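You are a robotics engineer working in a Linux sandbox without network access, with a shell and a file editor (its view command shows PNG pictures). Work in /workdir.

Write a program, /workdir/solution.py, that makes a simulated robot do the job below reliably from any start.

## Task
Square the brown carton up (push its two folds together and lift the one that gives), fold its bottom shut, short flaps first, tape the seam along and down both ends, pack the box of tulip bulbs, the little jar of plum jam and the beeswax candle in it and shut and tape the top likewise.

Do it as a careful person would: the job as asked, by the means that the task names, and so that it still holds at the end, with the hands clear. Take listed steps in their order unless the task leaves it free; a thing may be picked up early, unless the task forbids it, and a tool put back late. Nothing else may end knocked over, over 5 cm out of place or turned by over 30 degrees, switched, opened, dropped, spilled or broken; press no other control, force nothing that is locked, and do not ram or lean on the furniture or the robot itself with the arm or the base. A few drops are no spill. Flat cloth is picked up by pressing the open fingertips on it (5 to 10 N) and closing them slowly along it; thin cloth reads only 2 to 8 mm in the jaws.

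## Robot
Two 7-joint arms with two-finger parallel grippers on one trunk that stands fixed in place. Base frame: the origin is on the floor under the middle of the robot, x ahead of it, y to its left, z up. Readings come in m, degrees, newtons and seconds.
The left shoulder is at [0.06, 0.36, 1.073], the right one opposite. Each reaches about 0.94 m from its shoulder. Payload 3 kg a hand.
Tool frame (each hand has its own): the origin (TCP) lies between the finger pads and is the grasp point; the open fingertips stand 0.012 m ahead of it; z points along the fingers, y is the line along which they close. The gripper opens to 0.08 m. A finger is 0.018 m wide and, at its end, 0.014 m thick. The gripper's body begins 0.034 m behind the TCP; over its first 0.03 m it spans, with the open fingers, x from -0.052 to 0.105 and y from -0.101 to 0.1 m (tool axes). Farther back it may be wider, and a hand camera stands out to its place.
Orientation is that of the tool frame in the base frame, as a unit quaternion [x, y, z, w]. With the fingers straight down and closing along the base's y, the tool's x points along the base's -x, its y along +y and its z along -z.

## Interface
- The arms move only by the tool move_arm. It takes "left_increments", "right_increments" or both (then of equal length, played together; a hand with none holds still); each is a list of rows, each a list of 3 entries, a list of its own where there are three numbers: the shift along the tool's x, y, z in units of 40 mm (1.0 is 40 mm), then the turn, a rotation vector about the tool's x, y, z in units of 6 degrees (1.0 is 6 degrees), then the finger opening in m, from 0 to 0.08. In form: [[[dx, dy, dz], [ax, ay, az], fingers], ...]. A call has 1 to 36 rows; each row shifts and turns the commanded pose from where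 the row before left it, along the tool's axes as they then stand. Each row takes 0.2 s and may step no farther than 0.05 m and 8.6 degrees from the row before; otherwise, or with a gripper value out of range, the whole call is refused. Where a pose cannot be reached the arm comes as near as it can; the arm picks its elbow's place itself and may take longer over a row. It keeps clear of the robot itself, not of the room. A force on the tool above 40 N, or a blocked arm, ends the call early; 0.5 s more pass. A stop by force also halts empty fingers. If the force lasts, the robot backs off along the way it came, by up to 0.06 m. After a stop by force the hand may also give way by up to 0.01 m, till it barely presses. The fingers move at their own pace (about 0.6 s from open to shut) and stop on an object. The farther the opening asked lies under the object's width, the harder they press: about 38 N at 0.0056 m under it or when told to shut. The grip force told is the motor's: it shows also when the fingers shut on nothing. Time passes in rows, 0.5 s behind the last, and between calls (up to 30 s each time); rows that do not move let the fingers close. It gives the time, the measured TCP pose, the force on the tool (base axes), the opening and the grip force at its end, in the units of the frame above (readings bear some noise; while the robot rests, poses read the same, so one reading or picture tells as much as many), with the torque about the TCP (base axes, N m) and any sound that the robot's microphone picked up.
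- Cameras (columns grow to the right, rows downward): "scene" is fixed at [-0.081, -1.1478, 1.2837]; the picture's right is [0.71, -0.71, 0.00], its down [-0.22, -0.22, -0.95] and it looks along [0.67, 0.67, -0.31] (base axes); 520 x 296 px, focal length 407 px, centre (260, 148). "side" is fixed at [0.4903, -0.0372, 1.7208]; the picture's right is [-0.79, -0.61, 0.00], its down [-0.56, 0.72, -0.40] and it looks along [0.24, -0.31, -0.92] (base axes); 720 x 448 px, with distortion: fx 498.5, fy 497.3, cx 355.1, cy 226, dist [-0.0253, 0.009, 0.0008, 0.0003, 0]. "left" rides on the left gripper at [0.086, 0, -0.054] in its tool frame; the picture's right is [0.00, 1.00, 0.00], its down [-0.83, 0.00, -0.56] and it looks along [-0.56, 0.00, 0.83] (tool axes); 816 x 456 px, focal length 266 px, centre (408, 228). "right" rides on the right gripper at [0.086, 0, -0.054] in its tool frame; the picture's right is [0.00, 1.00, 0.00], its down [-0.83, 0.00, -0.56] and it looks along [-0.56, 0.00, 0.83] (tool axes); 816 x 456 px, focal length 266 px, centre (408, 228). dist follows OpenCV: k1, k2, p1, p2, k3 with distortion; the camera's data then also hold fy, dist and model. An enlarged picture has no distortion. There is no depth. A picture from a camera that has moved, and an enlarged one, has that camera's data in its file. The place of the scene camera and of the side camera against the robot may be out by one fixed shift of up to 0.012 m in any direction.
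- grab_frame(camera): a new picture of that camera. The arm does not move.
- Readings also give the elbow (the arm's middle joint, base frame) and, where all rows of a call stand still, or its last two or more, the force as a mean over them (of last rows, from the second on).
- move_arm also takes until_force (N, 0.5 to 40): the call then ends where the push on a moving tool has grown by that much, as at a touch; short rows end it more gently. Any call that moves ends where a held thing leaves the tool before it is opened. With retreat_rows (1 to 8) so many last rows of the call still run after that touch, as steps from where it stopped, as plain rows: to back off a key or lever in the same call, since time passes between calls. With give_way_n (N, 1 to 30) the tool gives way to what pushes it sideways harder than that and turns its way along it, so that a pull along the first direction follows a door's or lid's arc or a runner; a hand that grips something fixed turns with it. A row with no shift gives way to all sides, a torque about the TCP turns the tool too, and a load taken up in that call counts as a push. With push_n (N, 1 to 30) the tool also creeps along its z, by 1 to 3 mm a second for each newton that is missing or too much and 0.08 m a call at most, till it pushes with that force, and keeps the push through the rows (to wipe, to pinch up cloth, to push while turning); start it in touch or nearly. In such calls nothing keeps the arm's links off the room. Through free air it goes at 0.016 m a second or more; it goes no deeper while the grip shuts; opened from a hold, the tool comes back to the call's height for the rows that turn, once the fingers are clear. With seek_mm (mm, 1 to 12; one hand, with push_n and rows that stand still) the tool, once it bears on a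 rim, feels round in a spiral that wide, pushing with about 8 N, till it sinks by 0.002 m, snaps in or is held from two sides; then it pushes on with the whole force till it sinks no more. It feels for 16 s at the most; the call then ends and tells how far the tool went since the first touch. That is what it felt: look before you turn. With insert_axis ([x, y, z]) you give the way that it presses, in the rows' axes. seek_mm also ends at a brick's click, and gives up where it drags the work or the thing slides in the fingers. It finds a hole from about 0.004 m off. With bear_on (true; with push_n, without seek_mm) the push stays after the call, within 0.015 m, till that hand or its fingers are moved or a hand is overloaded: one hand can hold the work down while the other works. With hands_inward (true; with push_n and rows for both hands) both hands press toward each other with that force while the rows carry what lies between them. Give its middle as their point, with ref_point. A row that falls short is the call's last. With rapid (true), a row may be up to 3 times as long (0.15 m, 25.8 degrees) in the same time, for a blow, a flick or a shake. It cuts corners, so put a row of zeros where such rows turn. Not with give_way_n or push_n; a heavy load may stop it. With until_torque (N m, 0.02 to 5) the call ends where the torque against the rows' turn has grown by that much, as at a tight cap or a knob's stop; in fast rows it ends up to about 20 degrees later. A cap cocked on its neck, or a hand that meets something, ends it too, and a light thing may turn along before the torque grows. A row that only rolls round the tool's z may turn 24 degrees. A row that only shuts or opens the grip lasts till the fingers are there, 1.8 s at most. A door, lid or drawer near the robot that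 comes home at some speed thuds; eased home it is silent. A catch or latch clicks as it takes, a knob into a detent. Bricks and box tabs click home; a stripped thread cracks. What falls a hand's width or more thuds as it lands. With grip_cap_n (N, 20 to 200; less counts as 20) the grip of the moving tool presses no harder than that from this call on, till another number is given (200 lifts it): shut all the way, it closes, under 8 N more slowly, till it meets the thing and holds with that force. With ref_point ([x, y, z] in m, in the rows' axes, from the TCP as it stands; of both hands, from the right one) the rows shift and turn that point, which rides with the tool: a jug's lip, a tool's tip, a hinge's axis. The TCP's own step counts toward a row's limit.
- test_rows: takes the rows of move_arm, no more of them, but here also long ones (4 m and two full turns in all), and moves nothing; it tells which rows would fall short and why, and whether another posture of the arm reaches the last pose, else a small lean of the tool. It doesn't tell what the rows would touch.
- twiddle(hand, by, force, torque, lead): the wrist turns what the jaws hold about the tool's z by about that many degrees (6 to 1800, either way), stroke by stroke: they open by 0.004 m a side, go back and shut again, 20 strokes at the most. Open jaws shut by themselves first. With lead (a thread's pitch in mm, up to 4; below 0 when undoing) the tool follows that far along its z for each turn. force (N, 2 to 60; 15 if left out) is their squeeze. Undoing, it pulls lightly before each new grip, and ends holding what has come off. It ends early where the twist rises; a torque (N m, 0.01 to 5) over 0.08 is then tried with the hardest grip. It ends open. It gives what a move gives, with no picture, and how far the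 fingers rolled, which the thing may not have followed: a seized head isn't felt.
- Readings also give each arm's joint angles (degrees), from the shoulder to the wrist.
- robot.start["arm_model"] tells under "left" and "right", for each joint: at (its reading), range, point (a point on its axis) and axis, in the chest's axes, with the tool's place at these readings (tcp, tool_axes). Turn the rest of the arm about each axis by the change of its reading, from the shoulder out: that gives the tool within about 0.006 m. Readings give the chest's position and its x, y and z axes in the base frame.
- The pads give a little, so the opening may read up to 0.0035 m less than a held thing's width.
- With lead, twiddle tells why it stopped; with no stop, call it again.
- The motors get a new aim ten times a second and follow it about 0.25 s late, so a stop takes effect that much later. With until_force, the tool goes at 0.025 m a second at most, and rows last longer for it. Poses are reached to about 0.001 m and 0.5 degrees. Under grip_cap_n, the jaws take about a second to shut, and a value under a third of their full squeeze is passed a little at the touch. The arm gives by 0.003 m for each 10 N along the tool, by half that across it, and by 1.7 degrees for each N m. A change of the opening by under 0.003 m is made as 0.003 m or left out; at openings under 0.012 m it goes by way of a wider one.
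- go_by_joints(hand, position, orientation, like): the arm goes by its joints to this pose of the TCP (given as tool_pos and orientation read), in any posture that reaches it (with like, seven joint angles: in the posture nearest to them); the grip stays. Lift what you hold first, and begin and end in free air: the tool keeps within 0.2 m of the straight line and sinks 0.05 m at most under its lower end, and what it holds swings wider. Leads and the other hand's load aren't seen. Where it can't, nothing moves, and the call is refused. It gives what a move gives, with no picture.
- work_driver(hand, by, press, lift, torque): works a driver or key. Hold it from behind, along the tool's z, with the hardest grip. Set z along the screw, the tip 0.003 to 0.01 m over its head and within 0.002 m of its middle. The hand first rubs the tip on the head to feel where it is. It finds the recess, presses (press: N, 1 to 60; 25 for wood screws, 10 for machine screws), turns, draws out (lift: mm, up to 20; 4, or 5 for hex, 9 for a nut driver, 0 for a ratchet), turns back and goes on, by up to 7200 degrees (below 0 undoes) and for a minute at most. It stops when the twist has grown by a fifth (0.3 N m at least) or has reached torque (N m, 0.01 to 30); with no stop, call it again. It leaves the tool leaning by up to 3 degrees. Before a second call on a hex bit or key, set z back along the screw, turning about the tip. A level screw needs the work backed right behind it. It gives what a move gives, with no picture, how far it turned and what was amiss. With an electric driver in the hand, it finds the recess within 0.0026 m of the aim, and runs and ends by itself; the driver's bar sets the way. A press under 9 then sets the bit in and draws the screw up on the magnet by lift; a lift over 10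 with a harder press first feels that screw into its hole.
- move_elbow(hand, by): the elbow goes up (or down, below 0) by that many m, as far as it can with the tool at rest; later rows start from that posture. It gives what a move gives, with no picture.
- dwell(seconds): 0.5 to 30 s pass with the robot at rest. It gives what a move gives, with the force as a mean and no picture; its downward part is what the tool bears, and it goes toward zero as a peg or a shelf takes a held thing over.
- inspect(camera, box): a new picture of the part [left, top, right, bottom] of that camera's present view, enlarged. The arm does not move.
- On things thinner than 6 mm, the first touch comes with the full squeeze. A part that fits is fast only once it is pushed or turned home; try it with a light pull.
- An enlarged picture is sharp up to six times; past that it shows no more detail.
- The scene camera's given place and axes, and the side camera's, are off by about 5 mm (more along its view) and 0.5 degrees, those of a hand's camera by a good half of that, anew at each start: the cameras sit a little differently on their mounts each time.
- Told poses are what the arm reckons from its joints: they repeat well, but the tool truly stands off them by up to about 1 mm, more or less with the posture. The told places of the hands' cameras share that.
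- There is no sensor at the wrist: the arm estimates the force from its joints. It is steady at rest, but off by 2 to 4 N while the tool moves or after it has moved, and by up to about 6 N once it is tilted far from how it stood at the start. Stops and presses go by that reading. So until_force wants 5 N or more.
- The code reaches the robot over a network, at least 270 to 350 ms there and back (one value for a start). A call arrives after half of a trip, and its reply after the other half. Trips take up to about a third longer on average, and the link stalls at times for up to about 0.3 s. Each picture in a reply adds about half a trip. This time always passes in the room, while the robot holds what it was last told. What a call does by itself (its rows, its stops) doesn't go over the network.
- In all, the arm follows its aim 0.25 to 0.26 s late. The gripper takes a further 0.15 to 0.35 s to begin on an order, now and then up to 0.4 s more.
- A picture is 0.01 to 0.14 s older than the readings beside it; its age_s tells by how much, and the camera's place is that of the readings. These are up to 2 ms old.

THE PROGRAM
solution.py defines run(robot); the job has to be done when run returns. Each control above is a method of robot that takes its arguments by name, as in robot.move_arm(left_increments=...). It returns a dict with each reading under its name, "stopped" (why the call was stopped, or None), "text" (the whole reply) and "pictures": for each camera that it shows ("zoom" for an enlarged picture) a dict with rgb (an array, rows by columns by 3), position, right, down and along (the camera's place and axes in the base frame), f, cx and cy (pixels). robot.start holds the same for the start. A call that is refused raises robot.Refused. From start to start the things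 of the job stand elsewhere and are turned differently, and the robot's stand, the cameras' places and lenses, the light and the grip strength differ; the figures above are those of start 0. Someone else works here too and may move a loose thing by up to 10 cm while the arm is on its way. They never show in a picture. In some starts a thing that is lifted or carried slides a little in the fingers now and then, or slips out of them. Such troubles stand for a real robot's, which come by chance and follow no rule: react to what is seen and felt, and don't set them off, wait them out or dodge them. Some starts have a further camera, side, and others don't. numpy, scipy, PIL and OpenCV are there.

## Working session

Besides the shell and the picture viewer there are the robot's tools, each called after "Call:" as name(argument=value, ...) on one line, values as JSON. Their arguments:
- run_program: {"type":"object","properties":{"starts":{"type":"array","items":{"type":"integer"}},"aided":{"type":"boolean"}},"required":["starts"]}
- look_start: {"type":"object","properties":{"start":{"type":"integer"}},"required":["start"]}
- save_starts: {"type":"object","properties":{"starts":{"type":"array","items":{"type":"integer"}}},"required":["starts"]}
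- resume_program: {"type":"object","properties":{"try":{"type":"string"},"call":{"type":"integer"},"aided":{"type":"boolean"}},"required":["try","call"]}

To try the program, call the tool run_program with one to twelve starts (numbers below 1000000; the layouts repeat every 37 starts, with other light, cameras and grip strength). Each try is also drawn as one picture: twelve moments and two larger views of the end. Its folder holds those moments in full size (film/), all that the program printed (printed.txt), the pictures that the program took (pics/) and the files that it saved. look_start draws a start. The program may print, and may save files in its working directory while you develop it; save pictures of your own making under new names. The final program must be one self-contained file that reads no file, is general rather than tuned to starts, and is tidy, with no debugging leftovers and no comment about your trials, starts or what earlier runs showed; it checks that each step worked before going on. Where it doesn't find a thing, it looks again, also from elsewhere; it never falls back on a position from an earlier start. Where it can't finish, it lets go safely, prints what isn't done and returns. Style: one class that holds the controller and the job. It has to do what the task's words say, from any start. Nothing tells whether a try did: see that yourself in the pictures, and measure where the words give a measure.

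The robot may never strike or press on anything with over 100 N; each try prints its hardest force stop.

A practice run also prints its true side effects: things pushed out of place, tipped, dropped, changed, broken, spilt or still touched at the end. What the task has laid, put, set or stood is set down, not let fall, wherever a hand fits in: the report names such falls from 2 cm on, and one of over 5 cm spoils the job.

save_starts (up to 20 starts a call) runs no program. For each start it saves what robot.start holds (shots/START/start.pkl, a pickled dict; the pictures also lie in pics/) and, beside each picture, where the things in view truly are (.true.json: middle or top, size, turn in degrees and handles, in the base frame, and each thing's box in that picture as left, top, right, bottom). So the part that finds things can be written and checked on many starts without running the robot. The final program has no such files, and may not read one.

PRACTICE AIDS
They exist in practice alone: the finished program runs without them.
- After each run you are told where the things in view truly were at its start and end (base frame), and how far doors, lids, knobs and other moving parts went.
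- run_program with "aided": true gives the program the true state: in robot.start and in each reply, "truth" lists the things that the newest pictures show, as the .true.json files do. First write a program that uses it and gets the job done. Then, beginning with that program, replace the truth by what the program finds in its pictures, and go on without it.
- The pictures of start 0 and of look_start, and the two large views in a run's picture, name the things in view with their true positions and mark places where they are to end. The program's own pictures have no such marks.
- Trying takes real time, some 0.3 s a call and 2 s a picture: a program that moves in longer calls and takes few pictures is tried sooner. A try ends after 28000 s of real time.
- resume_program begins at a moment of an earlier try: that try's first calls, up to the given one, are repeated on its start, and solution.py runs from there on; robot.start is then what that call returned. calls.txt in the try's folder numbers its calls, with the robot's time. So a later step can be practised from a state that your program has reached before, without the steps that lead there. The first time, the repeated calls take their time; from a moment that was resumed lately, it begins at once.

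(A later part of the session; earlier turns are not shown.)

```bash
cd /workdir && sed -n 1,370p src/d_job.py
```

```text
    # ---------------------------------------------------------------- loose things

    def clearance(self, points, skip):
        """The least distance of the points from all loose things but one."""
        return np.min([block_distance(points, *place, self.shape(name)).min(-1) + (name == skip)
                       for name, place in self.things.items()], axis=0)

    def grasp_pose(self, name, foot, yaw, pitch=0, depth=0.0, gap=OPEN):
        """The hand on a thing, its camera toward `yaw` and raised by `pitch` degrees."""
        if name == GUN:
            return foot + turn(UP, yaw) @ GUN_GRIP, leaning(-heading(yaw), GUN_PITCH, -heading(yaw)), min(gap, 0.06)
        return by_tip(foot + UP * (self.shape(name)[3] - depth), leaning(-heading(yaw), pitch, heading(yaw)), gap)

    def ease(self, name, pose):
        """How hard the pose is for the right hand: strain of the arm and lack of room."""
        room = self.clearance(pose[0] + hand_underside(pose[2]) @ pose[1].T, name)
        strain = self.posture("right", shifted(pose, UP * 0.15), [pose], forearm=(0,))[0]
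        return strain + 150 * max(0.0, 0.012 - room) + 1000 * max(0.0, -room)

    def best_grasp(self, name, foot, yaw, pitches, depth):
        """How hard the easiest grasp of a thing is, with its twist against the thing and its pitch."""
        twists = [0] if name == GUN else [0, 180] if name == TULIPS or self.rolls[name] else range(0, 360, 30)
        return min((self.ease(name, self.grasp_pose(name, foot, yaw + twist, pitch, depth)) + 0.5 * (pitch != pitches[0]), twist, pitch)
                   for twist in twists for pitch in pitches)

    def reach_for(self, name, pose):
        """Brings the right hand down to pose(foot, yaw) of a thing, looking on the way. Returns whether it got there."""
        def over(height):
            return shifted(pose(*self.things[name]), UP * height)

        high, low = (0.16, 0.05) if name == GUN else (0.12, 0.04)
        self.travel(right=[over(high), over(0)])
        if self.find_thing(name) < 0.02:
            self.hover(right=over(low))
            if self.still_there(name) and not self.move(right=over(0), step=0.005, until_force=7):
                return True
        self.rise(0.18, ["right"])
        return False

    def pick(self, name, pitches=(0,), depth=0.0):
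        """Takes a thing with the right hand, at the first of the pitches if it can, and lifts it."""
        def pose(foot, yaw):
            return shifted(self.grasp_pose(name, foot, yaw + twist, pitch, depth), -heading(yaw) * 0.008 * (name == GUN))

        for _ in range(6):
            _, twist, pitch = self.best_grasp(name, *self.things[name], pitches, depth)
            if name == GUN and self.rolls[GUN]:
                self.right_gun()
            elif self.reach_for(name, pose):
                if name == GUN:         # a finger is slid up to the roll, which then braces the grip
                    self.grip("right", HANDLE + 0.003)
                    self.move(right=shifted(self.aim["right"], heading(self.things[GUN][1]) * 0.014), step=0.003, settle=1)
                self.grip("right", 0.0, grip_cap_n=200 if name == GUN else 20)
                if -0.007 < self.gap("right") - (HANDLE if name == GUN else 2 * self.shape(name)[1]) < 0.003:
                    self.held, self.grasp = name, (name, pitch, depth)
                    self.homes.setdefault(name, self.things[name])
                    self.move(right=shifted(self.aim["right"], UP * 0.085), step=0.02, slack=0.03)
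                    return
                self.grip("right", 0.06 if name == GUN else OPEN)
                self.rise(0.18, ["right"])
        raise RuntimeError("could not take hold of the " + name)

    def right_gun(self):
        """Lays the fallen gun on its plate again."""
        if self.rolls[GUN] == 180:
            self.flip_gun()
        else:
            self.tip_gun()
        self.survey()

    def easiest(self, poses):
        """Of several ways to take the gun, each a function of its foot and yaw, the easiest."""
        return min(poses, key=lambda pose: self.ease(GUN, pose(*self.things[GUN])))

    def tip_gun(self):
        """Takes the gun that stands on its edge by its roll, and leans it over so that it settles on its plate."""
        def on_roll(twist, lean, foot, yaw):
            hub = thing_parts(GUN, roll, np.r_[foot[:2], yaw])[2][0][0]
            return by_tip(hub + UP * 0.026, leaning(heading(yaw), lean, heading(yaw + twist)), OPEN)

        roll, (home, home_yaw) = self.rolls[GUN], self.homes[GUN]
        pose = self.easiest([partial(on_roll, twist, lean) for twist in (0, 180) for lean in (0, -15, 15)])
        if self.reach_for(GUN, pose):
            way = heading(home_yaw + roll)
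            edge, tilt = home - way * 0.045, turn(np.cross(UP, way), 42)
            position, rotation, _ = pose(edge - way * 0.025, home_yaw)
            leant = edge + tilt @ (position - edge), tilt @ rotation, 0.0
            self.grip("right", 0.0, grip_cap_n=40)
            self.move(right=shifted(self.aim["right"], UP * 0.1), step=0.02, slack=0.05)
            self.travel(right=[shifted(leant, UP * 0.11), leant], pace=0.6)
            self.set_down(leant)
            self.move(right=(self.aim["right"][0] + way * 0.05 + UP * 0.015, leant[1], OPEN), step=0.005)

    def flip_gun(self):
        """Lifts the gun that lies face down by its handle's end till it hangs, and lays it down the other way round."""
        def on_end(twist, foot, yaw):
            return foot + turn(UP, yaw) @ (GUN_END * (1, -1, 0.8)), frame(-UP, heading(yaw + twist)), 0.05

        def laying(angle):
            tilt = np.radians(angle)
            point = home + turn(UP, home_yaw) @ (GUN_END + GUN_LENGTH * np.array([1.15 * (1 - np.sin(tilt)), 0, np.cos(tilt)]))
            return point, leaning(-heading(home_yaw), np.interp(angle, [50, 85], [45, 0]), -heading(home_yaw + pose.args[0])), 0.0

        home, home_yaw = self.homes[GUN]
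        pose = self.easiest([partial(on_end, twist) for twist in (0, 180)])
        if self.reach_for(GUN, pose):
            self.grip("right", 0.0, grip_cap_n=20)
            self.move(right=shifted(self.aim["right"], UP * (GUN_LENGTH + 0.05)), step=0.015, slack=0.05)
            self.travel(right=[shifted(laying(10), UP * 0.06), laying(90)], pace=0.5)
            self.move(right=[laying(angle) for angle in spaced(10, 90)], step=0.012, spin=4)
            self.grip("right", 0.05)

    def set_down(self, pose):
        """Lowers what the right hand holds till it stands, and lets it go."""
        self.hover(right=shifted(pose, UP * 0.03), step=0.025)
        self.move(right=shifted(pose, -UP * 0.003), step=0.004, until_force=6)
        self.held = None
        if self.gap("right") < 0.01:
            raise RuntimeError("the fingers have lost their hold")
        self.grip("right", min(OPEN, self.gap("right") + 0.014))

    def stand_down(self, name, foot, yaw, pitch=0, depth=0.0):
        """Carries the held thing to a place on the table."""
        pose = self.grasp_pose(name, foot, yaw, pitch, depth, 0.0)
        self.travel(right=[shifted(pose, UP * (0.22 if name == GUN else 0.085)), pose], pace=0.7)
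        self.set_down(pose)
        self.things[name] = foot, yaw
        self.rise(0.18, ["right"])
        self.find_thing(name)

    def free_spot(self, name, pitch, depth):
        """A place for a good outside the work area and off the flat carton's way there, from which it can be packed."""
        half_a, half_n = self.shape(name)[:2]
        ring = [(x * half_a, y * half_n, 0) for x, y in itertools.product((-1, 0, 1), repeat=2)]
        feet = np.array([(x, y, TABLE) for x in np.arange(0.54, 0.80, 0.01) for y in np.arange(WORK_EDGE - 0.22, WORK_EDGE, 0.01)])
        options = []
        for yaw in range(0, 360, 45):
            rims = feet[:, None] + ring @ turn(UP, yaw).T
            room = np.min([self.clearance(rims, name), WORK_EDGE + 0.02 - rims[..., 1].max(1), rims[..., 0].min(1) - 0.52]
                          + [block_distance(rims, self.middle + (FLAT_PLACE - self.middle) * part, self.yaw, (0.17, 0.119, 0, 0.01)).min(1)
                             for part in np.linspace(0, 1, 5) if self.rim is None], axis=0)
            room = np.minimum(room, 0.035) - 0.04 * np.abs(feet[:, 0] - 0.68)
            for index in np.argsort(-room)[:20:4]:
                poses = (self.grasp_pose(name, feet[index], yaw, pitch, depth, 2 * half_n + 0.014),
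                         self.grasp_pose(name, feet[index], yaw, *PACKING[name][4:]))
                options.append((sum(self.ease(name, pose) for pose in poses) - 100 * room[index], feet[index], yaw))
        return min(options, key=lambda option: option[0])[1:]

    def put_aside(self, name):
        self.pick(name, (8, 28, -8), 0.02)
        self.stand_down(name, *self.free_spot(*self.grasp), *self.grasp[1:])

    def make_room(self):
        """Stands the goods aside that are where the carton is to be made up."""
        for name in (TULIPS, CANDLE, JAR):
            if self.things[name][0][1] + self.shape(name)[1] > WORK_EDGE + 0.005:
                self.put_aside(name)

    # ---------------------------------------------------------------- squaring up

    @property
    def a(self):
        return heading(self.yaw)

    @property
    def n(self):
        return heading(self.yaw + 90)

    def approach(self, ways):
        """Travels over the carton and looks, till it is where the hands expect it. ways() gives their poses."""
        for _ in range(4):
            left, right = ways()
            self.travel(left, right)
            if self.find_carton(list(by_hand(left, right))) < 0.02:
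                return
        raise RuntimeError("the carton is not where it was seen")

    def lay_flat(self):
        """Slides the flat carton to its place under the fingertips: with one hand till both reach it."""
        def hands(part, height):
            away, twist = FLAT_PLACE - self.middle, np.clip(wrap(FLAT_YAW - self.yaw), -50, 50)
            tip = self.middle + away * part + UP * (0.0095 + height)
            if not both:
                return None, by_tip(tip, leaning(heading(180), 8, heading(180)), OPEN)
            reach = 0.12 / max(1.0, 1.2 * abs(heading(-90 - twist / 2) @ self.n))
            out = heading(90 + twist * (part - 0.5))
            return [by_tip(tip + out * reach * side, frame(-UP, out * side), 0.03) for side in (1, -1)]

        for _ in range(6):
            distance = np.linalg.norm(FLAT_PLACE - self.middle)
            if distance < 0.02 and abs(wrap(FLAT_YAW - self.yaw)) < 4:
                return
            both = distance < 0.05
            self.approach(lambda: together(hands(0, 0.14), hands(1, 0)))
            self.hover(*hands(0, 0.01))
            self.move(*hands(0, -0.005), step=0.004, settle=1)
            self.move(*together(*[hands(part, -0.005) for part in np.linspace(0, 1, 6)[1:]]), step=0.01, spin=3, settle=1)
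            self.move(*together(hands(1, 0.03), hands(1, 0.12)), slack=0.05)
            self.rise(0.24, ["right"])
            self.middle, self.yaw = FLAT_PLACE, self.yaw + both * np.clip(wrap(FLAT_YAW - self.yaw), -50, 50)
            self.find_carton(["right"])
        raise RuntimeError("the flat carton would not slide to its place")

    def push_folds(self, extra):
        """Pushes the two folds together and lifts the one that gives; the left hand stays at its fold."""
        def finger(fold, out, lean, height):
            tilt = np.radians(lean)
            return by_tip(fold + out * 0.009 * np.cos(tilt) + UP * (0.009 * abs(np.sin(tilt)) + height), leaning(out, lean, out), 0.0)

        def hands(angle, squeeze, height=0.0):
            a, swing = self.a, np.radians(angle)
            near = self.middle - a * (LONG_WALL + SHORT_WALL) / 2
            far = near + a * LONG_WALL + SHORT_WALL * (a * np.cos(swing) + UP * np.sin(swing))
            return (finger(near + a * squeeze, -a, np.interp(angle, [35, 75], [4, 30]), height + 0.0007),
                    finger(far - a * squeeze, a, np.interp(angle, [20, 45], [8, -8]), height - np.interp(angle, [25, 55], [0, 0.004])))

        start = self.wall if self.wall > 8 else 2
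        self.approach(lambda: together(hands(start, -0.018, 0.12), hands(85, 0)))
        self.hover(*hands(start, -0.018, 0.012))
        self.move(*together(hands(start, -0.018), hands(start, 0.006)), step=0.004, settle=1)
        if start < 15:
            self.move(*together(*[hands(angle, squeeze + extra) for angle, squeeze in ((6, 0.009), (10, 0.012), (15, 0.012))]),
                      step=0.003, settle=1)
        self.move(*together(*[hands(angle, np.interp(angle, [20, 30, 45, 75, 85], [0.010, 0.005, 0.0025, 0.0025, 0]))
                              for angle in spaced(max(start, 20), 85, 5)]), step=0.01, spin=3, settle=1)
        self.move(right=[hands(angle, 0.002 - 0.0005 * (85 - angle))[1] for angle in spaced(80, 40)], step=0.015)
        self.wall = max(start, 34)

    def corner_pose(self, angle, press):
        """The right fingertips astride the raised fold of the opened carton; they open with it."""
        a, gap, swing = self.a, np.interp(angle, [30, 70], [0.013, 0.024]), np.radians(angle)
        rotation = leaning(a, 90 - np.interp(angle, [60, 90, 120, 170], [35, 48, 62, 85]), -self.n)
        fold = self.middle + a * (LONG_WALL - SHORT_WALL) / 2 + UP * 0.0035 + SHORT_WALL * (a * np.cos(swing) + UP * np.sin(swing))
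        inward = -a * np.cos(swing / 2) - UP * np.sin(swing / 2)
        depth = gap / 2 / np.tan(swing / 2) - 0.0035 / np.sin(swing / 2)
        return by_tip(fold + inward * (depth + press), rotation, gap)

    def bend_square(self):
        """Bends the walls well past square, so that they spring back to square."""
        self.rise(0.2, ["right"])
        self.travel(right=[shifted(self.corner_pose(60, -0.10), UP * 0.04)] + [self.corner_pose(x, 0) for x in (45, 90, 135)])
        self.find_carton(["right"], bent=True)
        if self.wall < 22:
            raise RuntimeError("the flat carton did not open")
        self.move(right=(*self.corner_pose(self.wall, -0.035)[:2], 0.026), step=0.03)
        self.move(right=(*self.corner_pose(self.wall, 0.0)[:2], 0.026), step=0.008)
        self.grip("right", self.corner_pose(self.wall, 0.0)[2])
        self.move(right=self.corner_pose(self.wall, 0.008), step=0.004)
        self.move(right=[self.corner_pose(angle, 0.008) for angle in spaced(self.wall + 3, 75, 5)], step=0.01, spin=3)
        angles, backing = spaced(78, 108, 5), self.aim["left"]
        self.move([shifted(backing, -self.a * 0.0013 * (angle - 76)) for angle in angles],
                  [shifted(self.corner_pose(angle, 0.006), -UP * 0.002) for angle in angles], step=0.01, spin=3)
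        self.move(left=[shifted(self.aim["left"], UP * up - self.a * back) for up, back in ((0.01, 0.03), (0.25, 0.04))], slack=0.05)
        angle = 125
        self.move(right=[self.corner_pose(x, 0.006) for x in spaced(110, angle, 5)], step=0.01, spin=3, settle=2)
        while angle < 140 and np.linalg.norm(self.force("right")) < 15:
            angle += 4
            self.move(right=self.corner_pose(angle, 0.006), step=0.005, settle=2)
        self.move(right=[self.corner_pose(x, 0.003 - 0.0006 * max(0, 110 - x)) for x in spaced(angle, 70)], step=0.015, spin=3)
        self.move(right=shifted(self.corner_pose(75, -0.11), UP * 0.05))
        self.wall = 87
        self.find_carton(HANDS, bent=True)

    def square_up(self):
        for extra in (0.0, 0.003, 0.005):
            if self.wall < 15:
                self.lay_flat()
            self.push_folds(extra)
            self.bend_square()
            if abs(self.wall - 90) < 15:
                return
        raise RuntimeError("the carton does not stay square")

    # ---------------------------------------------------------------- moving the carton

    @staticmethod
    def clamp_pose(point, inward, toward, tilt, gap):
        """Fingertips flat on a wall at `point`, the fingers tilted `toward` a direction along it."""
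        tilt = np.radians(tilt)
        rotation = frame(inward * np.cos(tilt) + toward * np.sin(tilt), -toward)
        return by_tip(point - inward * 0.009 * abs(np.sin(tilt)), rotation, gap)

    def carry(self, clamp, lift, squeeze, count=19):
        """Takes the carton between both hands along clamp(side, part, squeeze), part from 0 to 1."""
        def hands(part, press, height=0.0):
            return [shifted(clamp(side, part, press), UP * height) for side in (-1, 1)]

        parts = np.linspace(0, 1, count)
        self.travel(*together(hands(0, -0.05, 0.14), *[hands(part, 0, lift(part)) for part in parts[::3]]))
        self.hover(*together(hands(0, -0.04), hands(0, -0.012)))
        self.move(*hands(0, squeeze), step=0.004, settle=2)
        self.check_clamp()
        self.move(*hands(0, squeeze, lift(0)), step=0.01)
        self.move(*together(*[hands(part, squeeze, lift(part)) for part in parts[1:]]), step=0.02, spin=5, settle=1)
        self.check_clamp()
        self.move(*hands(1, squeeze, -0.001), step=0.004, settle=1)
        self.move(*hands(1, -0.03), step=0.01)
        self.move(*hands(1, -0.06, 0.2), slack=0.05)

    def clamping(self):
        between = unit(self.pose("left")[0] - self.pose("right")[0])
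        return (self.force("left") - self.force("right")) @ between / 2 > 3

    def check_clamp(self):
        if not self.clamping():
            raise RuntimeError("the carton is not between the hands")

    def stand_bottom_up(self):
        """Tips the squared tube onto its top flaps."""
        def clamp(side, part, squeeze):
            swing = np.radians(self.wall)
            start = self.middle + self.a * SHORT_WALL / 2 * (np.cos(swing) - 1) + UP * (0.003 + SHORT_WALL / 2 * np.sin(swing))
            a = heading(self.yaw + (STAND_YAW - self.yaw) * part)
            tipped = turn(a, -90 * part)
            point = start + (WORK_PLACE + UP * 0.118 - start) * part + tipped @ (UP + a / np.tan(swing)) * 0.02
            return self.clamp_pose(point + side * a * (HALF_A + CARD / 2 - squeeze), -side * a, tipped @ turn(a, 40) @ -UP, 10, 0.035)

        if self.rim is None:
            self.carry(clamp, lambda part: np.interp(part, [0, 1 / 3, 2 / 3, 1], [0.03, 0.06, 0.05, 0.02]), 0.004)
            self.stands(STAND_YAW, RIM_BOTTOM_UP)

    def turn_over(self):
        """Turns the carton end over end onto its taped bottom."""
        def clamp(side, part, squeeze):
            start, n = self.middle + UP * 0.108, heading(self.yaw + (TAPE_YAW - self.yaw) * part + 90)
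            point = start + (WORK_PLACE + UP * 0.063 - start) * part - side * n * (HALF_N + CARD / 2 - squeeze)
            return self.clamp_pose(point, side * n, turn(n, 180 * part) @ UP, np.interp(part, [0, 1 / 3, 2 / 3, 1], [-14, -6, 6, 14]), 0.05)

        if self.rim == RIM_BOTTOM_UP:
            self.carry(clamp, lambda part: np.interp(part, np.arange(7) / 6, [0.022, 0.075, 0.087, 0.085, 0.082, 0.07, 0.022]), 0.005)
            self.stands(TAPE_YAW, RIM_UPRIGHT)

    def stands(self, yaw, rim):
        """Looks at the carton that was just set down with its upper flaps standing."""
        self.middle, self.yaw, self.rim, self.wall = WORK_PLACE, yaw, rim, 90
        self.flaps = dict.fromkeys(FLAPS, 0.0)
        self.view_carton()

    def view_carton(self, bent=True):
        """Looks at the standing carton with both hands, from the two sides that they reach best."""
        out = self.n if self.yaw > -50 else -self.a
        self.rise(self.rim + 0.11)
        self.travel(*[(self.middle + out * 0.13 * side + UP * (self.rim + 0.17), frame(-UP, out * side), OPEN) for side in (1, -1)])
        self.find_carton(HANDS, bent)

    def check_flaps(self, flaps, least, most=135):
        """Looks whether these flaps have stayed between these angles."""
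        self.view_carton()
        if not all(least < self.flaps[flap] < most for flap in flaps):
            raise RuntimeError("a flap did not stay where it was bent")

    def in_place(self, leeway=1):
        return np.linalg.norm(WORK_PLACE - self.middle) < 0.011 * leeway and abs(TAPE_YAW - self.yaw) < 3.5 * leeway

    def put_straight(self):
        """Lifts the carton back to the taping place where the work has pushed it away."""
        def clamp(side, part, squeeze):
            n = heading(self.yaw + (TAPE_YAW - self.yaw) * part + 90)
            point = self.middle + (WORK_PLACE - self.middle) * part + UP * (self.rim - 0.035)
            return self.clamp_pose(point - side * n * (HALF_N + CARD / 2 - squeeze), side * n, -UP, 14, 0.05)

        for _ in range(2):
            if not self.in_place():
                self.carry(clamp, lambda part: 0.012, 0.005, 4)
                self.middle, self.yaw = WORK_PLACE, TAPE_YAW
                self.view_carton()

    def swing_round(self):
        """Slides the open carton to the taping place by a standing long flap."""
```

```bash
cd /workdir && sed -n 371,728p src/d_job.py
```

```text
        def pinch(part, gap, height=0.0):
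            a, n = axes(self.yaw + (TAPE_YAW - self.yaw) * part)
            return self.middle + (WORK_PLACE - self.middle) * part - n * HALF_N + UP * (self.rim + 0.051 + height), frame(-UP, -a), gap

        for _ in range(3):
            if self.in_place(2):
                return
            self.travel(left=self.rest_pose("left"))
            self.approach(lambda: (None, [pinch(0, 0.04, 0.09), pinch(1, 0.04)]))
            self.move(right=[pinch(0, 0.04, 0.05), pinch(0, 0.04)], step=0.02)
            self.grip("right", 0.0, grip_cap_n=20)
            self.move(right=[pinch(part, 0.0, 0.001) for part in np.linspace(0, 1, 7)[1:]], step=0.015, spin=5)
            self.grip("right", 0.04)
            self.middle, self.yaw = WORK_PLACE, TAPE_YAW
            self.view_carton()
        raise RuntimeError("the carton would not slide to the taping place")

    # ---------------------------------------------------------------- flaps

    def flap_frame(self, flap, angle):
        """The middle of the flap's hinge, the direction to its free edge and its outer face's normal."""
        out, fold = heading(self.yaw + flap), np.radians(angle)
        reach, height = (HALF_N, self.rim) if flap % 180 else (HALF_A, self.rim - SHORT_DROP)
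        return self.middle + out * reach + UP * height, UP * np.cos(fold) - out * np.sin(fold), out * np.cos(fold) + UP * np.sin(fold)

    def on_flap(self, flap, angle, side, rotation, radius, clear=0.0):
        """Where a fingertip touches the flap's outer (side 1) or inner (side -1) face."""
        hinge, along, face = self.flap_frame(flap, angle)
        x, y, z = rotation.T
        face, point = face * side, hinge + along * radius
        if z @ face > 0:                # the flap's edge bears on the finger's flank
            face, point = unit(face - z * (z @ face)), hinge + along * FLAP + z * (FLAP - radius)
        return point + face * (CARD / 2 + clear + 0.009 * abs(face @ x) + 0.007 * abs(face @ y))

    def both_fingers(self, flap, angle, side, lean, clear=0.0, radius=0.056, gap=0.04, roll=0):
        """Both fingertips side by side on a flap, the camera outward; `roll` leans the wrist along the hinge."""
        out = heading(self.yaw + flap)
        rotation = turn(out, roll) @ leaning(out, lean, out)
        return by_tip(self.on_flap(flap, angle, side, rotation, radius, clear), rotation, gap)

    def sweep(self, flaps, pose, last):
        """Moves two opposite flaps at once, so that the pushes cancel. pose(flap, angle, clear)."""
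        def hands(angle, clear=0.0, height=0.0):
            return [shifted(pose(flap, angle, clear), UP * height) for flap in flaps]

        first = (min if last > 0 else max)(self.flaps[flap] for flap in flaps)
        angles, back = spaced(first, last), spaced(last, 0.45 * last)
        self.rise(self.rim + 0.13)
        self.approach(lambda: together(hands(first, 0.013, 0.09), *[hands(angle) for angle in angles[::3]]))
        self.move(*together(hands(first, 0.013, 0.05), hands(first, 0.013)), step=0.025)
        self.move(*together(*map(hands, angles)), step=0.012, settle=2)
        self.move(*together(*map(hands, back), hands(back[-1], 0.01, 0.03)), step=0.015)
        self.flaps.update(dict.fromkeys(flaps, 0.5 * last))

    def fold_bottom_shorts(self):
        """Folds the short flaps in deep, the hands passing between the standing long flaps."""
        def pose(flap, angle, clear):
            out = heading(self.yaw + flap)
            rotation = leaning(out, 15, -self.n)
            tip = self.on_flap(flap, angle, 1, rotation, np.interp(angle, [45, 90, 135], [0.05, 0.042, 0.045]), clear)
            return by_tip(tip + rotation[:, 1] * np.sign(rotation[:, 1] @ out) * (OPEN / 2 + 0.007), rotation, OPEN)

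        self.sweep((180, 0), pose, 135)
        self.check_flaps((0, 180), 40)

    def spread_top(self):
        """Bends the top flaps outward, so that a hand can reach down into the carton."""
        self.sweep((90, 270), lambda flap, angle, clear: self.both_fingers(flap, angle, -1, 20, clear), -115)
        self.sweep((180, 0), lambda flap, angle, clear: self.both_fingers(
            flap, angle, -1, 12 if flap else 3, clear, gap=0.0, roll=np.interp(angle, [-100, -40], [10, 18])), -110)
        self.check_flaps(FLAPS, -135, -35)

    def fold_top_shorts(self):
        def pose(flap, angle, clear):
            lean = np.interp(angle, [-60, 60], [10, 28] if flap else [-5, 18])
            return self.both_fingers(flap, angle, 1, lean, clear, np.interp(angle, [0, 45, 90], [0.057, 0.055, 0.04]), 0.0, 15)

        self.sweep((180, 0), pose, 106)
        self.check_flaps((0, 180), 20)

    def hold_shorts(self):
        """The left hand catches the near short flap with one finger, follows it in and so gets the other over the far one."""
        def pose(along, height, roll):
            rotation = turn(self.n, -roll) @ leaning(self.n, 5, self.n)
            near_finger = self.middle - self.a * along + self.n * 0.047 + UP * (self.rim - SHORT_DROP + CARD / 2 + height)
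            return by_tip(near_finger + rotation[:, 1] * np.sign(rotation[:, 1] @ self.a) * (OPEN / 2 + 0.007), rotation, OPEN)

        def on_edge(angle, height=0.0):
            return pose(HALF_A + 0.002 - FLAP * np.sin(np.radians(angle)), FLAP * np.cos(np.radians(angle)) + height, 15)

        self.approach(lambda: ([on_edge(40, 0.07), pose(0.047, 0, 0)], self.folding(270, min(self.flaps[270], 10), 0.03, 0.06)))
        start = min(self.flaps[180], 60)
        self.move(left=on_edge(start, 0.012), step=0.02)
        self.move(left=[on_edge(angle) for angle in spaced(start, start + 20, 5)] + [pose(0.047, -0.003, 0)], step=0.006, spin=3, settle=2)

    def folding(self, flap, angle, clear=0.0, height=0.0):
        """Both fingertips on a long flap that is being folded in."""
        out = heading(self.yaw + flap)
        if self.flaps[flap] < -15:
            pose = self.both_fingers(flap, angle, 1, np.interp(angle, [-50, 30], [10, 28]), clear,
                                     np.interp(angle, [0, 45, 90], [0.057, 0.055, 0.037]), 0.02)
        else:                           # pressed on its edge, a standing flap folds without tipping the carton
            hinge, along, face = self.flap_frame(flap, angle)
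            rotation = leaning(out, 28, out)
            tip = hinge + along * np.interp(angle, [0, 45, 60, 90], [0.069, 0.067, 0.06, 0.037])
            pose = by_tip(tip + face * np.interp(angle, [45, 90], [0.0015, 0.004]) - rotation[:, 2] * clear, rotation, 0.02)
        return shifted(pose, -self.a * 0.025 * (out @ self.n) + UP * (height - np.interp(angle, [80, 90], [0, 0.005])))

    def fold_longs(self):
        """Creases the long flaps down; the left hand holds the short flaps till the first long one lies on them."""
        def fold(hand, flap):
            start = min(self.flaps[flap], 10)
            self.travel(**{hand: [self.folding(flap, start, 0.03, 0.06), self.folding(flap, 90)]})
            self.move(**{hand: self.folding(flap, start, 0.016)}, step=0.02)
            self.move(**{hand: [self.folding(flap, angle) for angle in spaced(start, 90)]}, step=0.007, settle=2)
            self.check_shut(hand)

        self.hold_shorts()
        fold("right", 270)
        self.move(left=[shifted(self.aim["left"], UP * up + self.n * out) for up, out in ((0.11, 0), (0.13, 0.06))], step=0.025)
        fold("left", 90)
        self.move(*[[shifted(self.aim[hand], UP * up + self.n * out * side) for up, out in ((0.03, 0.005), (0.06, 0.02), (0.11, 0.05))]
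                    for hand, side in zip(HANDS, (1, -1))], step=0.015)
        self.flaps = {0: 88.0, 180: 88.0, 90: 40.0, 270: 40.0}
        self.check_flaps((90, 270), 15)

    def hold_longs(self):
        """The left hand presses both long flaps shut at their near end, a finger on each."""
        def across(angle, height=0.0):
            hinge, along, face = self.flap_frame(90, angle)
            touch = hinge + along * 0.052 + face * CARD / 2 - self.middle
            tip = self.middle - self.a * 0.065 + UP * (touch[2] + 0.002 + height)
            return by_tip(tip, leaning(-self.a, 12, -self.a), min(OPEN, 2 * np.linalg.norm(touch[:2])))

        self.approach(lambda: ([across(30, 0.09), across(90)], None))
        self.hover(left=across(30, 0.025))
        self.move(left=[across(angle) for angle in spaced(30, 90)] + [across(90, -0.006)], step=0.005, settle=2)
        self.check_shut("left")

    def check_shut(self, hand):
        """The hand must bear on a flap that lies level."""
        position, rotation = self.pose(hand)
        height = (position + rotation[:, 2] * TIP)[2] - 0.009 * abs(rotation[2, 0]) - TABLE - self.rim
        if self.force(hand)[2] < 4 or not -0.003 < height < 0.008:
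            raise RuntimeError("a long flap did not fold flat")

    # ---------------------------------------------------------------- tape

    def gun_pose(self, along, height, lean):
        """The roller's axle at `along` on the seam and `height` over the top; the handle leans on by `lean`."""
        rotation = frame(self.n, UP * np.cos(np.radians(lean)) - self.a * np.sin(np.radians(lean)))
        return self.middle - self.a * along + UP * (self.rim + CARD + height) - rotation @ ROLLER, turn(rotation[:, 1], -GUN_PITCH) @ rotation, 0.0

    def roll(self, *points, **options):
        self.move(right=[self.gun_pose(*point) for point in points], **options)
        if abs(self.gap("right") - HANDLE) > 0.004:
            raise RuntimeError("the tape gun is not fast in the fingers")

    def press_roller(self, start, way, lean, force):
        """Feels from `start` (along, height) in the direction `way` till the roller presses with that force."""
        def load():
            return np.r_[self.force("right"), np.divide(self.state["right_torque"], 0.13)]

        point, push = np.array(start), UP * way[1] - self.a * way[0]
        self.hover(right=self.gun_pose(*point, lean), step=0.01, spin=5)
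        self.roll((*point, lean), settle=6)
        lever = self.middle - self.a * point[0] + UP * (self.rim + point[1]) - self.aim["right"][0]
        per_newton = np.r_[push, np.cross(lever, push) / 0.13]
        free, gap, felt = load(), self.gap("right"), -3.0
        for _ in range(10):
            point += np.multiply(way, 0.0005 * (force + 1.5 - felt))
            self.roll((*point, lean), step=0.003, settle=5)
            felt = max(0.0, (free - load()) @ per_newton / (per_newton @ per_newton))
            if felt > force or self.gap("right") > gap + (0.0005 if felt > 4 else 0.0009):
                return point
        raise RuntimeError("the roller did not meet the carton")

    def steepest(self, side, leans):
        """The first of these leans at which the arm reaches along that end. Steep, the grip bears the most."""
        for lean in leans:
            way = [(0.1, 0.02), (0.128, 0.02), (0.128, -TAIL), (0.11, -TAIL), (0.11, 0.01)]
            if self.in_reach("right", [self.gun_pose(side * along, height, lean + side * 2) for along, height in way]):
                return lean
        raise RuntimeError("the carton's ends are out of the tape gun's reach")

    def start_tape(self, clear):
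        """Lays the tape up the far end and on to the flaps. Returns the height at which the roller presses on them."""
        lean = self.steepest(-1, range(-42, -20, 2))
        self.roll((-clear, 0.03, lean), step=0.02, spin=5)
        along = self.press_roller((-clear, -TAIL), (1, 0), lean, 5.5)[0]
        self.roll((along, -0.008, lean), (along - 0.002, 0.006, lean), (along + 0.004, 0.017, lean), step=0.004)
        height = self.press_roller((-0.096, 0.018), (0, -1), 5, 5.5)[1]
        self.roll((-0.05, height, 0), step=0.005, settle=1)
        return height

    def end_tape(self, clear, height):
        """Lays the tape to the end of the seam and down the near end, and cuts it there."""
        self.roll((0.0, height, 10), (0.05, height, 20), (0.095, height, 30), step=0.008, settle=1)
        lean = self.steepest(1, range(76, 55, -3))
        self.roll((0.102, height, 35), (0.112, height - 0.001, 45), (clear - 0.002, 0.002, lean - 10), (clear, -0.008, lean), step=0.003, spin=5)
        along = self.press_roller((clear, -0.018), (-1, 0), lean, 5.5)[0]
        self.roll((along, -TAIL, lean), step=0.004, settle=2)
        self.roll((along + 0.001, -TAIL, 55), (along + 0.002, -TAIL, CUTTING_LEAN), step=0.015, spin=4, settle=2)
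        self.roll((0.16, -TAIL, CUTTING_LEAN), step=0.008)
        self.roll((0.17, 0.08, CUTTING_LEAN), step=0.02)

    def lay_tape(self):
        """One strip over the seam and both ends, while the left hand holds the flaps and so the carton."""
        def beside_seam(height):
            return by_tip(self.middle + self.n * 0.058 + UP * (self.rim + CARD + 0.005 + height), leaning(self.n, 32, self.n), OPEN)

        clear = HALF_A + CARD / 2 + ROLLER_RADIUS + 0.008
        self.pick(GUN)
        self.rise(0.3, ["right"])
        self.hold_longs()
        self.travel(right=[self.gun_pose(-0.14, 0.05, -25), self.gun_pose(0, 0, 10), self.gun_pose(0.11, -TAIL, 60)], pace=0.75)
        height = self.start_tape(clear)
        lifted = shifted(self.aim["left"], UP * 0.07 - self.a * 0.02)
        self.move(left=lifted, step=0.015)
        self.move(left=shifted(lifted, self.n * 0.15))
        self.travel(left=[shifted(beside_seam(0.06), self.n * 0.07), beside_seam(0)])
        self.move(left=beside_seam(0.01), step=0.02)
        self.move(left=beside_seam(-0.007), step=0.004, settle=1)
        self.end_tape(clear, height)
        self.flaps = dict.fromkeys(FLAPS, 90.0)
        self.leave_carton()
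        self.stand_down(GUN, *self.homes[GUN])

    def leave_carton(self):
        """Takes the left hand off the carton, then the gun, and eases the right arm."""
        self.move(left=[shifted(self.aim["left"], UP * up + self.n * out) for up, out in ((0.05, 0.02), (0.12, 0.2))], slack=0.05)
        self.hover(right=self.gun_pose(0.0, 0.13, 5), slack=0.05)
        self.state = self.robot.move_elbow(hand="right", by=0.3)
        joints = self.posture("right", self.aim["right"])[1]
        if np.abs(joints - self.joints("right")).max() > np.radians(30):
            self.by_joints("right", self.aim["right"], joints)

    def taped(self):
        """Looks whether there is tape along the seam and down both ends."""
        self.flaps = dict.fromkeys(FLAPS, 90.0)
        self.view_carton(bent=False)
        self.travel(left=self.rest_pose("left"))
        for side in (1, -1):
            self.travel(right=(self.middle + self.a * 0.14 * side + UP * (self.rim + 0.1), frame(-UP, self.a * side), OPEN))
            self.views.append(self.look("right"))
        return min(self.tape_shares(self.views)) > 0.5

    def tape(self):
        if min(self.flaps[90], self.flaps[270]) < 60 or not self.taped():
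            self.put_straight()
            self.lay_tape()
            if not self.taped():
                raise RuntimeError("the tape does not cover the seam and both ends")
        self.return_gun()

    def return_gun(self):
        """Sees to it that the gun lies where it was first taken from."""
        (foot, yaw), (home, home_yaw) = self.things[GUN], self.homes[GUN]
        if np.linalg.norm(foot - home) > 0.025 or abs(wrap(yaw - home_yaw)) > 15 or self.rolls[GUN]:
            self.pick(GUN)
            self.rise(0.25, ["right"])
            self.stand_down(GUN, home, home_yaw)

    # ---------------------------------------------------------------- packing

    def pack(self, name):
        along, across, bearing, roll, pitch, depth = PACKING[name]

        def inside(height):
            half_n = self.shape(name)[1]
            inward = np.sign(along) * max(0.0, half_n - SHAPES[name][1])
            foot = self.middle + self.a * (along - inward) + self.n * across + UP * (FLOOR + half_n * abs(np.sin(np.radians(roll))))
            position, rotation, _ = self.grasp_pose(name, np.zeros(3), self.yaw + bearing, pitch, depth)
            tilt = turn(heading(self.yaw + bearing), roll)
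            return foot + tilt @ position + UP * height, tilt @ rotation, 0.0

        if name in self.packed:
            return
        self.travel(left=(self.middle + self.n * 0.26 + UP * 0.24, leaning(self.n, 10, self.n), OPEN))
        if self.best_grasp(name, *self.things[name], [pitch], depth)[0] > 1.8:
            self.put_aside(name)
        self.pick(name, [pitch], depth)
        self.rise(0.21, ["right"])
        self.travel(right=[inside(0.16), inside(0)], pace=0.6)
        self.find_carton(HANDS)
        self.hover(right=inside(0.15))
        self.set_down(inside(0))
        self.move(right=shifted(self.aim["right"], UP * 0.05), step=0.01)
        self.stow(name)
        self.view_carton()

    def stow(self, name):
        self.packed.add(name)
        del self.things[name]

    # ---------------------------------------------------------------- the job

    def steps(self):
        """The job in its order, each step with what it is called."""
        return [("find the things", self.survey),
                ("clear the work area", self.make_room),
                ("square the carton up", self.square_up),
                ("stand it bottom up", self.stand_bottom_up),
                ("fold the short bottom flaps", self.fold_bottom_shorts),
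                ("slide it to the taping place", self.swing_round),
                ("fold the long bottom flaps", self.fold_longs),
                ("tape the bottom", self.tape),
                ("turn the carton over", self.turn_over),
                ("spread the top flaps", self.spread_top),
                *[("pack the " + name, lambda name=name: self.pack(name)) for name in PACKING],
                ("fold the short top flaps", self.fold_top_shorts),
                ("fold the long top flaps", self.fold_longs),
                ("tape the top", self.tape)]

    def let_go(self):
        """Sets down whatever is held and takes the hands away; the left one holds the carton till last."""
        self.take_stock(HANDS)
        if self.gap("right") < 0.01:
            self.held = None
        if self.held is None:
            if self.clamping() and abs(self.aim["right"][1][2, 2]) < 0.5:
                self.move(*[shifted(self.aim[hand], -UP * 0.1) for hand in HANDS], step=0.005, slack=0.1, until_force=5)
            self.move(*[(position - rotation[:, 2] * 0.025, rotation, max(gap, 0.04))
                        for position, rotation, gap in map(self.aim.get, HANDS)], step=0.01, slack=0.1)
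        if self.held == GUN and self.aim["right"][1][2, 2] > -0.5:
            self.move(right=shifted(self.aim["right"], UP * 0.12), step=0.015, slack=0.1)
            self.leave_carton()
        self.rise(0.3)
        if self.held:
            self.travel(left=self.rest_pose("left"))
            self.stand_down(self.held, *self.things[self.held], *self.grasp[1:])

    def attempt(self, name, step):
        """Does a step. After trouble it lets go, looks at everything anew and tries again."""
        for again in range(6):
            try:
                if again:
                    self.let_go()
                    if self.rim:
                        self.view_carton()
                    self.survey()
                step()
                return True
            except (RuntimeError, self.robot.Refused) as trouble:
                print(f"Trying to {name}: {trouble}")
        return False

    def work(self):
        steps = self.steps()
        while steps and self.attempt(*steps[0]):
            steps.pop(0)
        try:
            if steps:
                print("Not done: " + ", ".join(name for name, _ in steps))
                self.let_go()
            self.travel(*map(self.rest_pose, HANDS))
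        except (RuntimeError, self.robot.Refused) as trouble:
            print(f"Taking the hands away: {trouble}")
```

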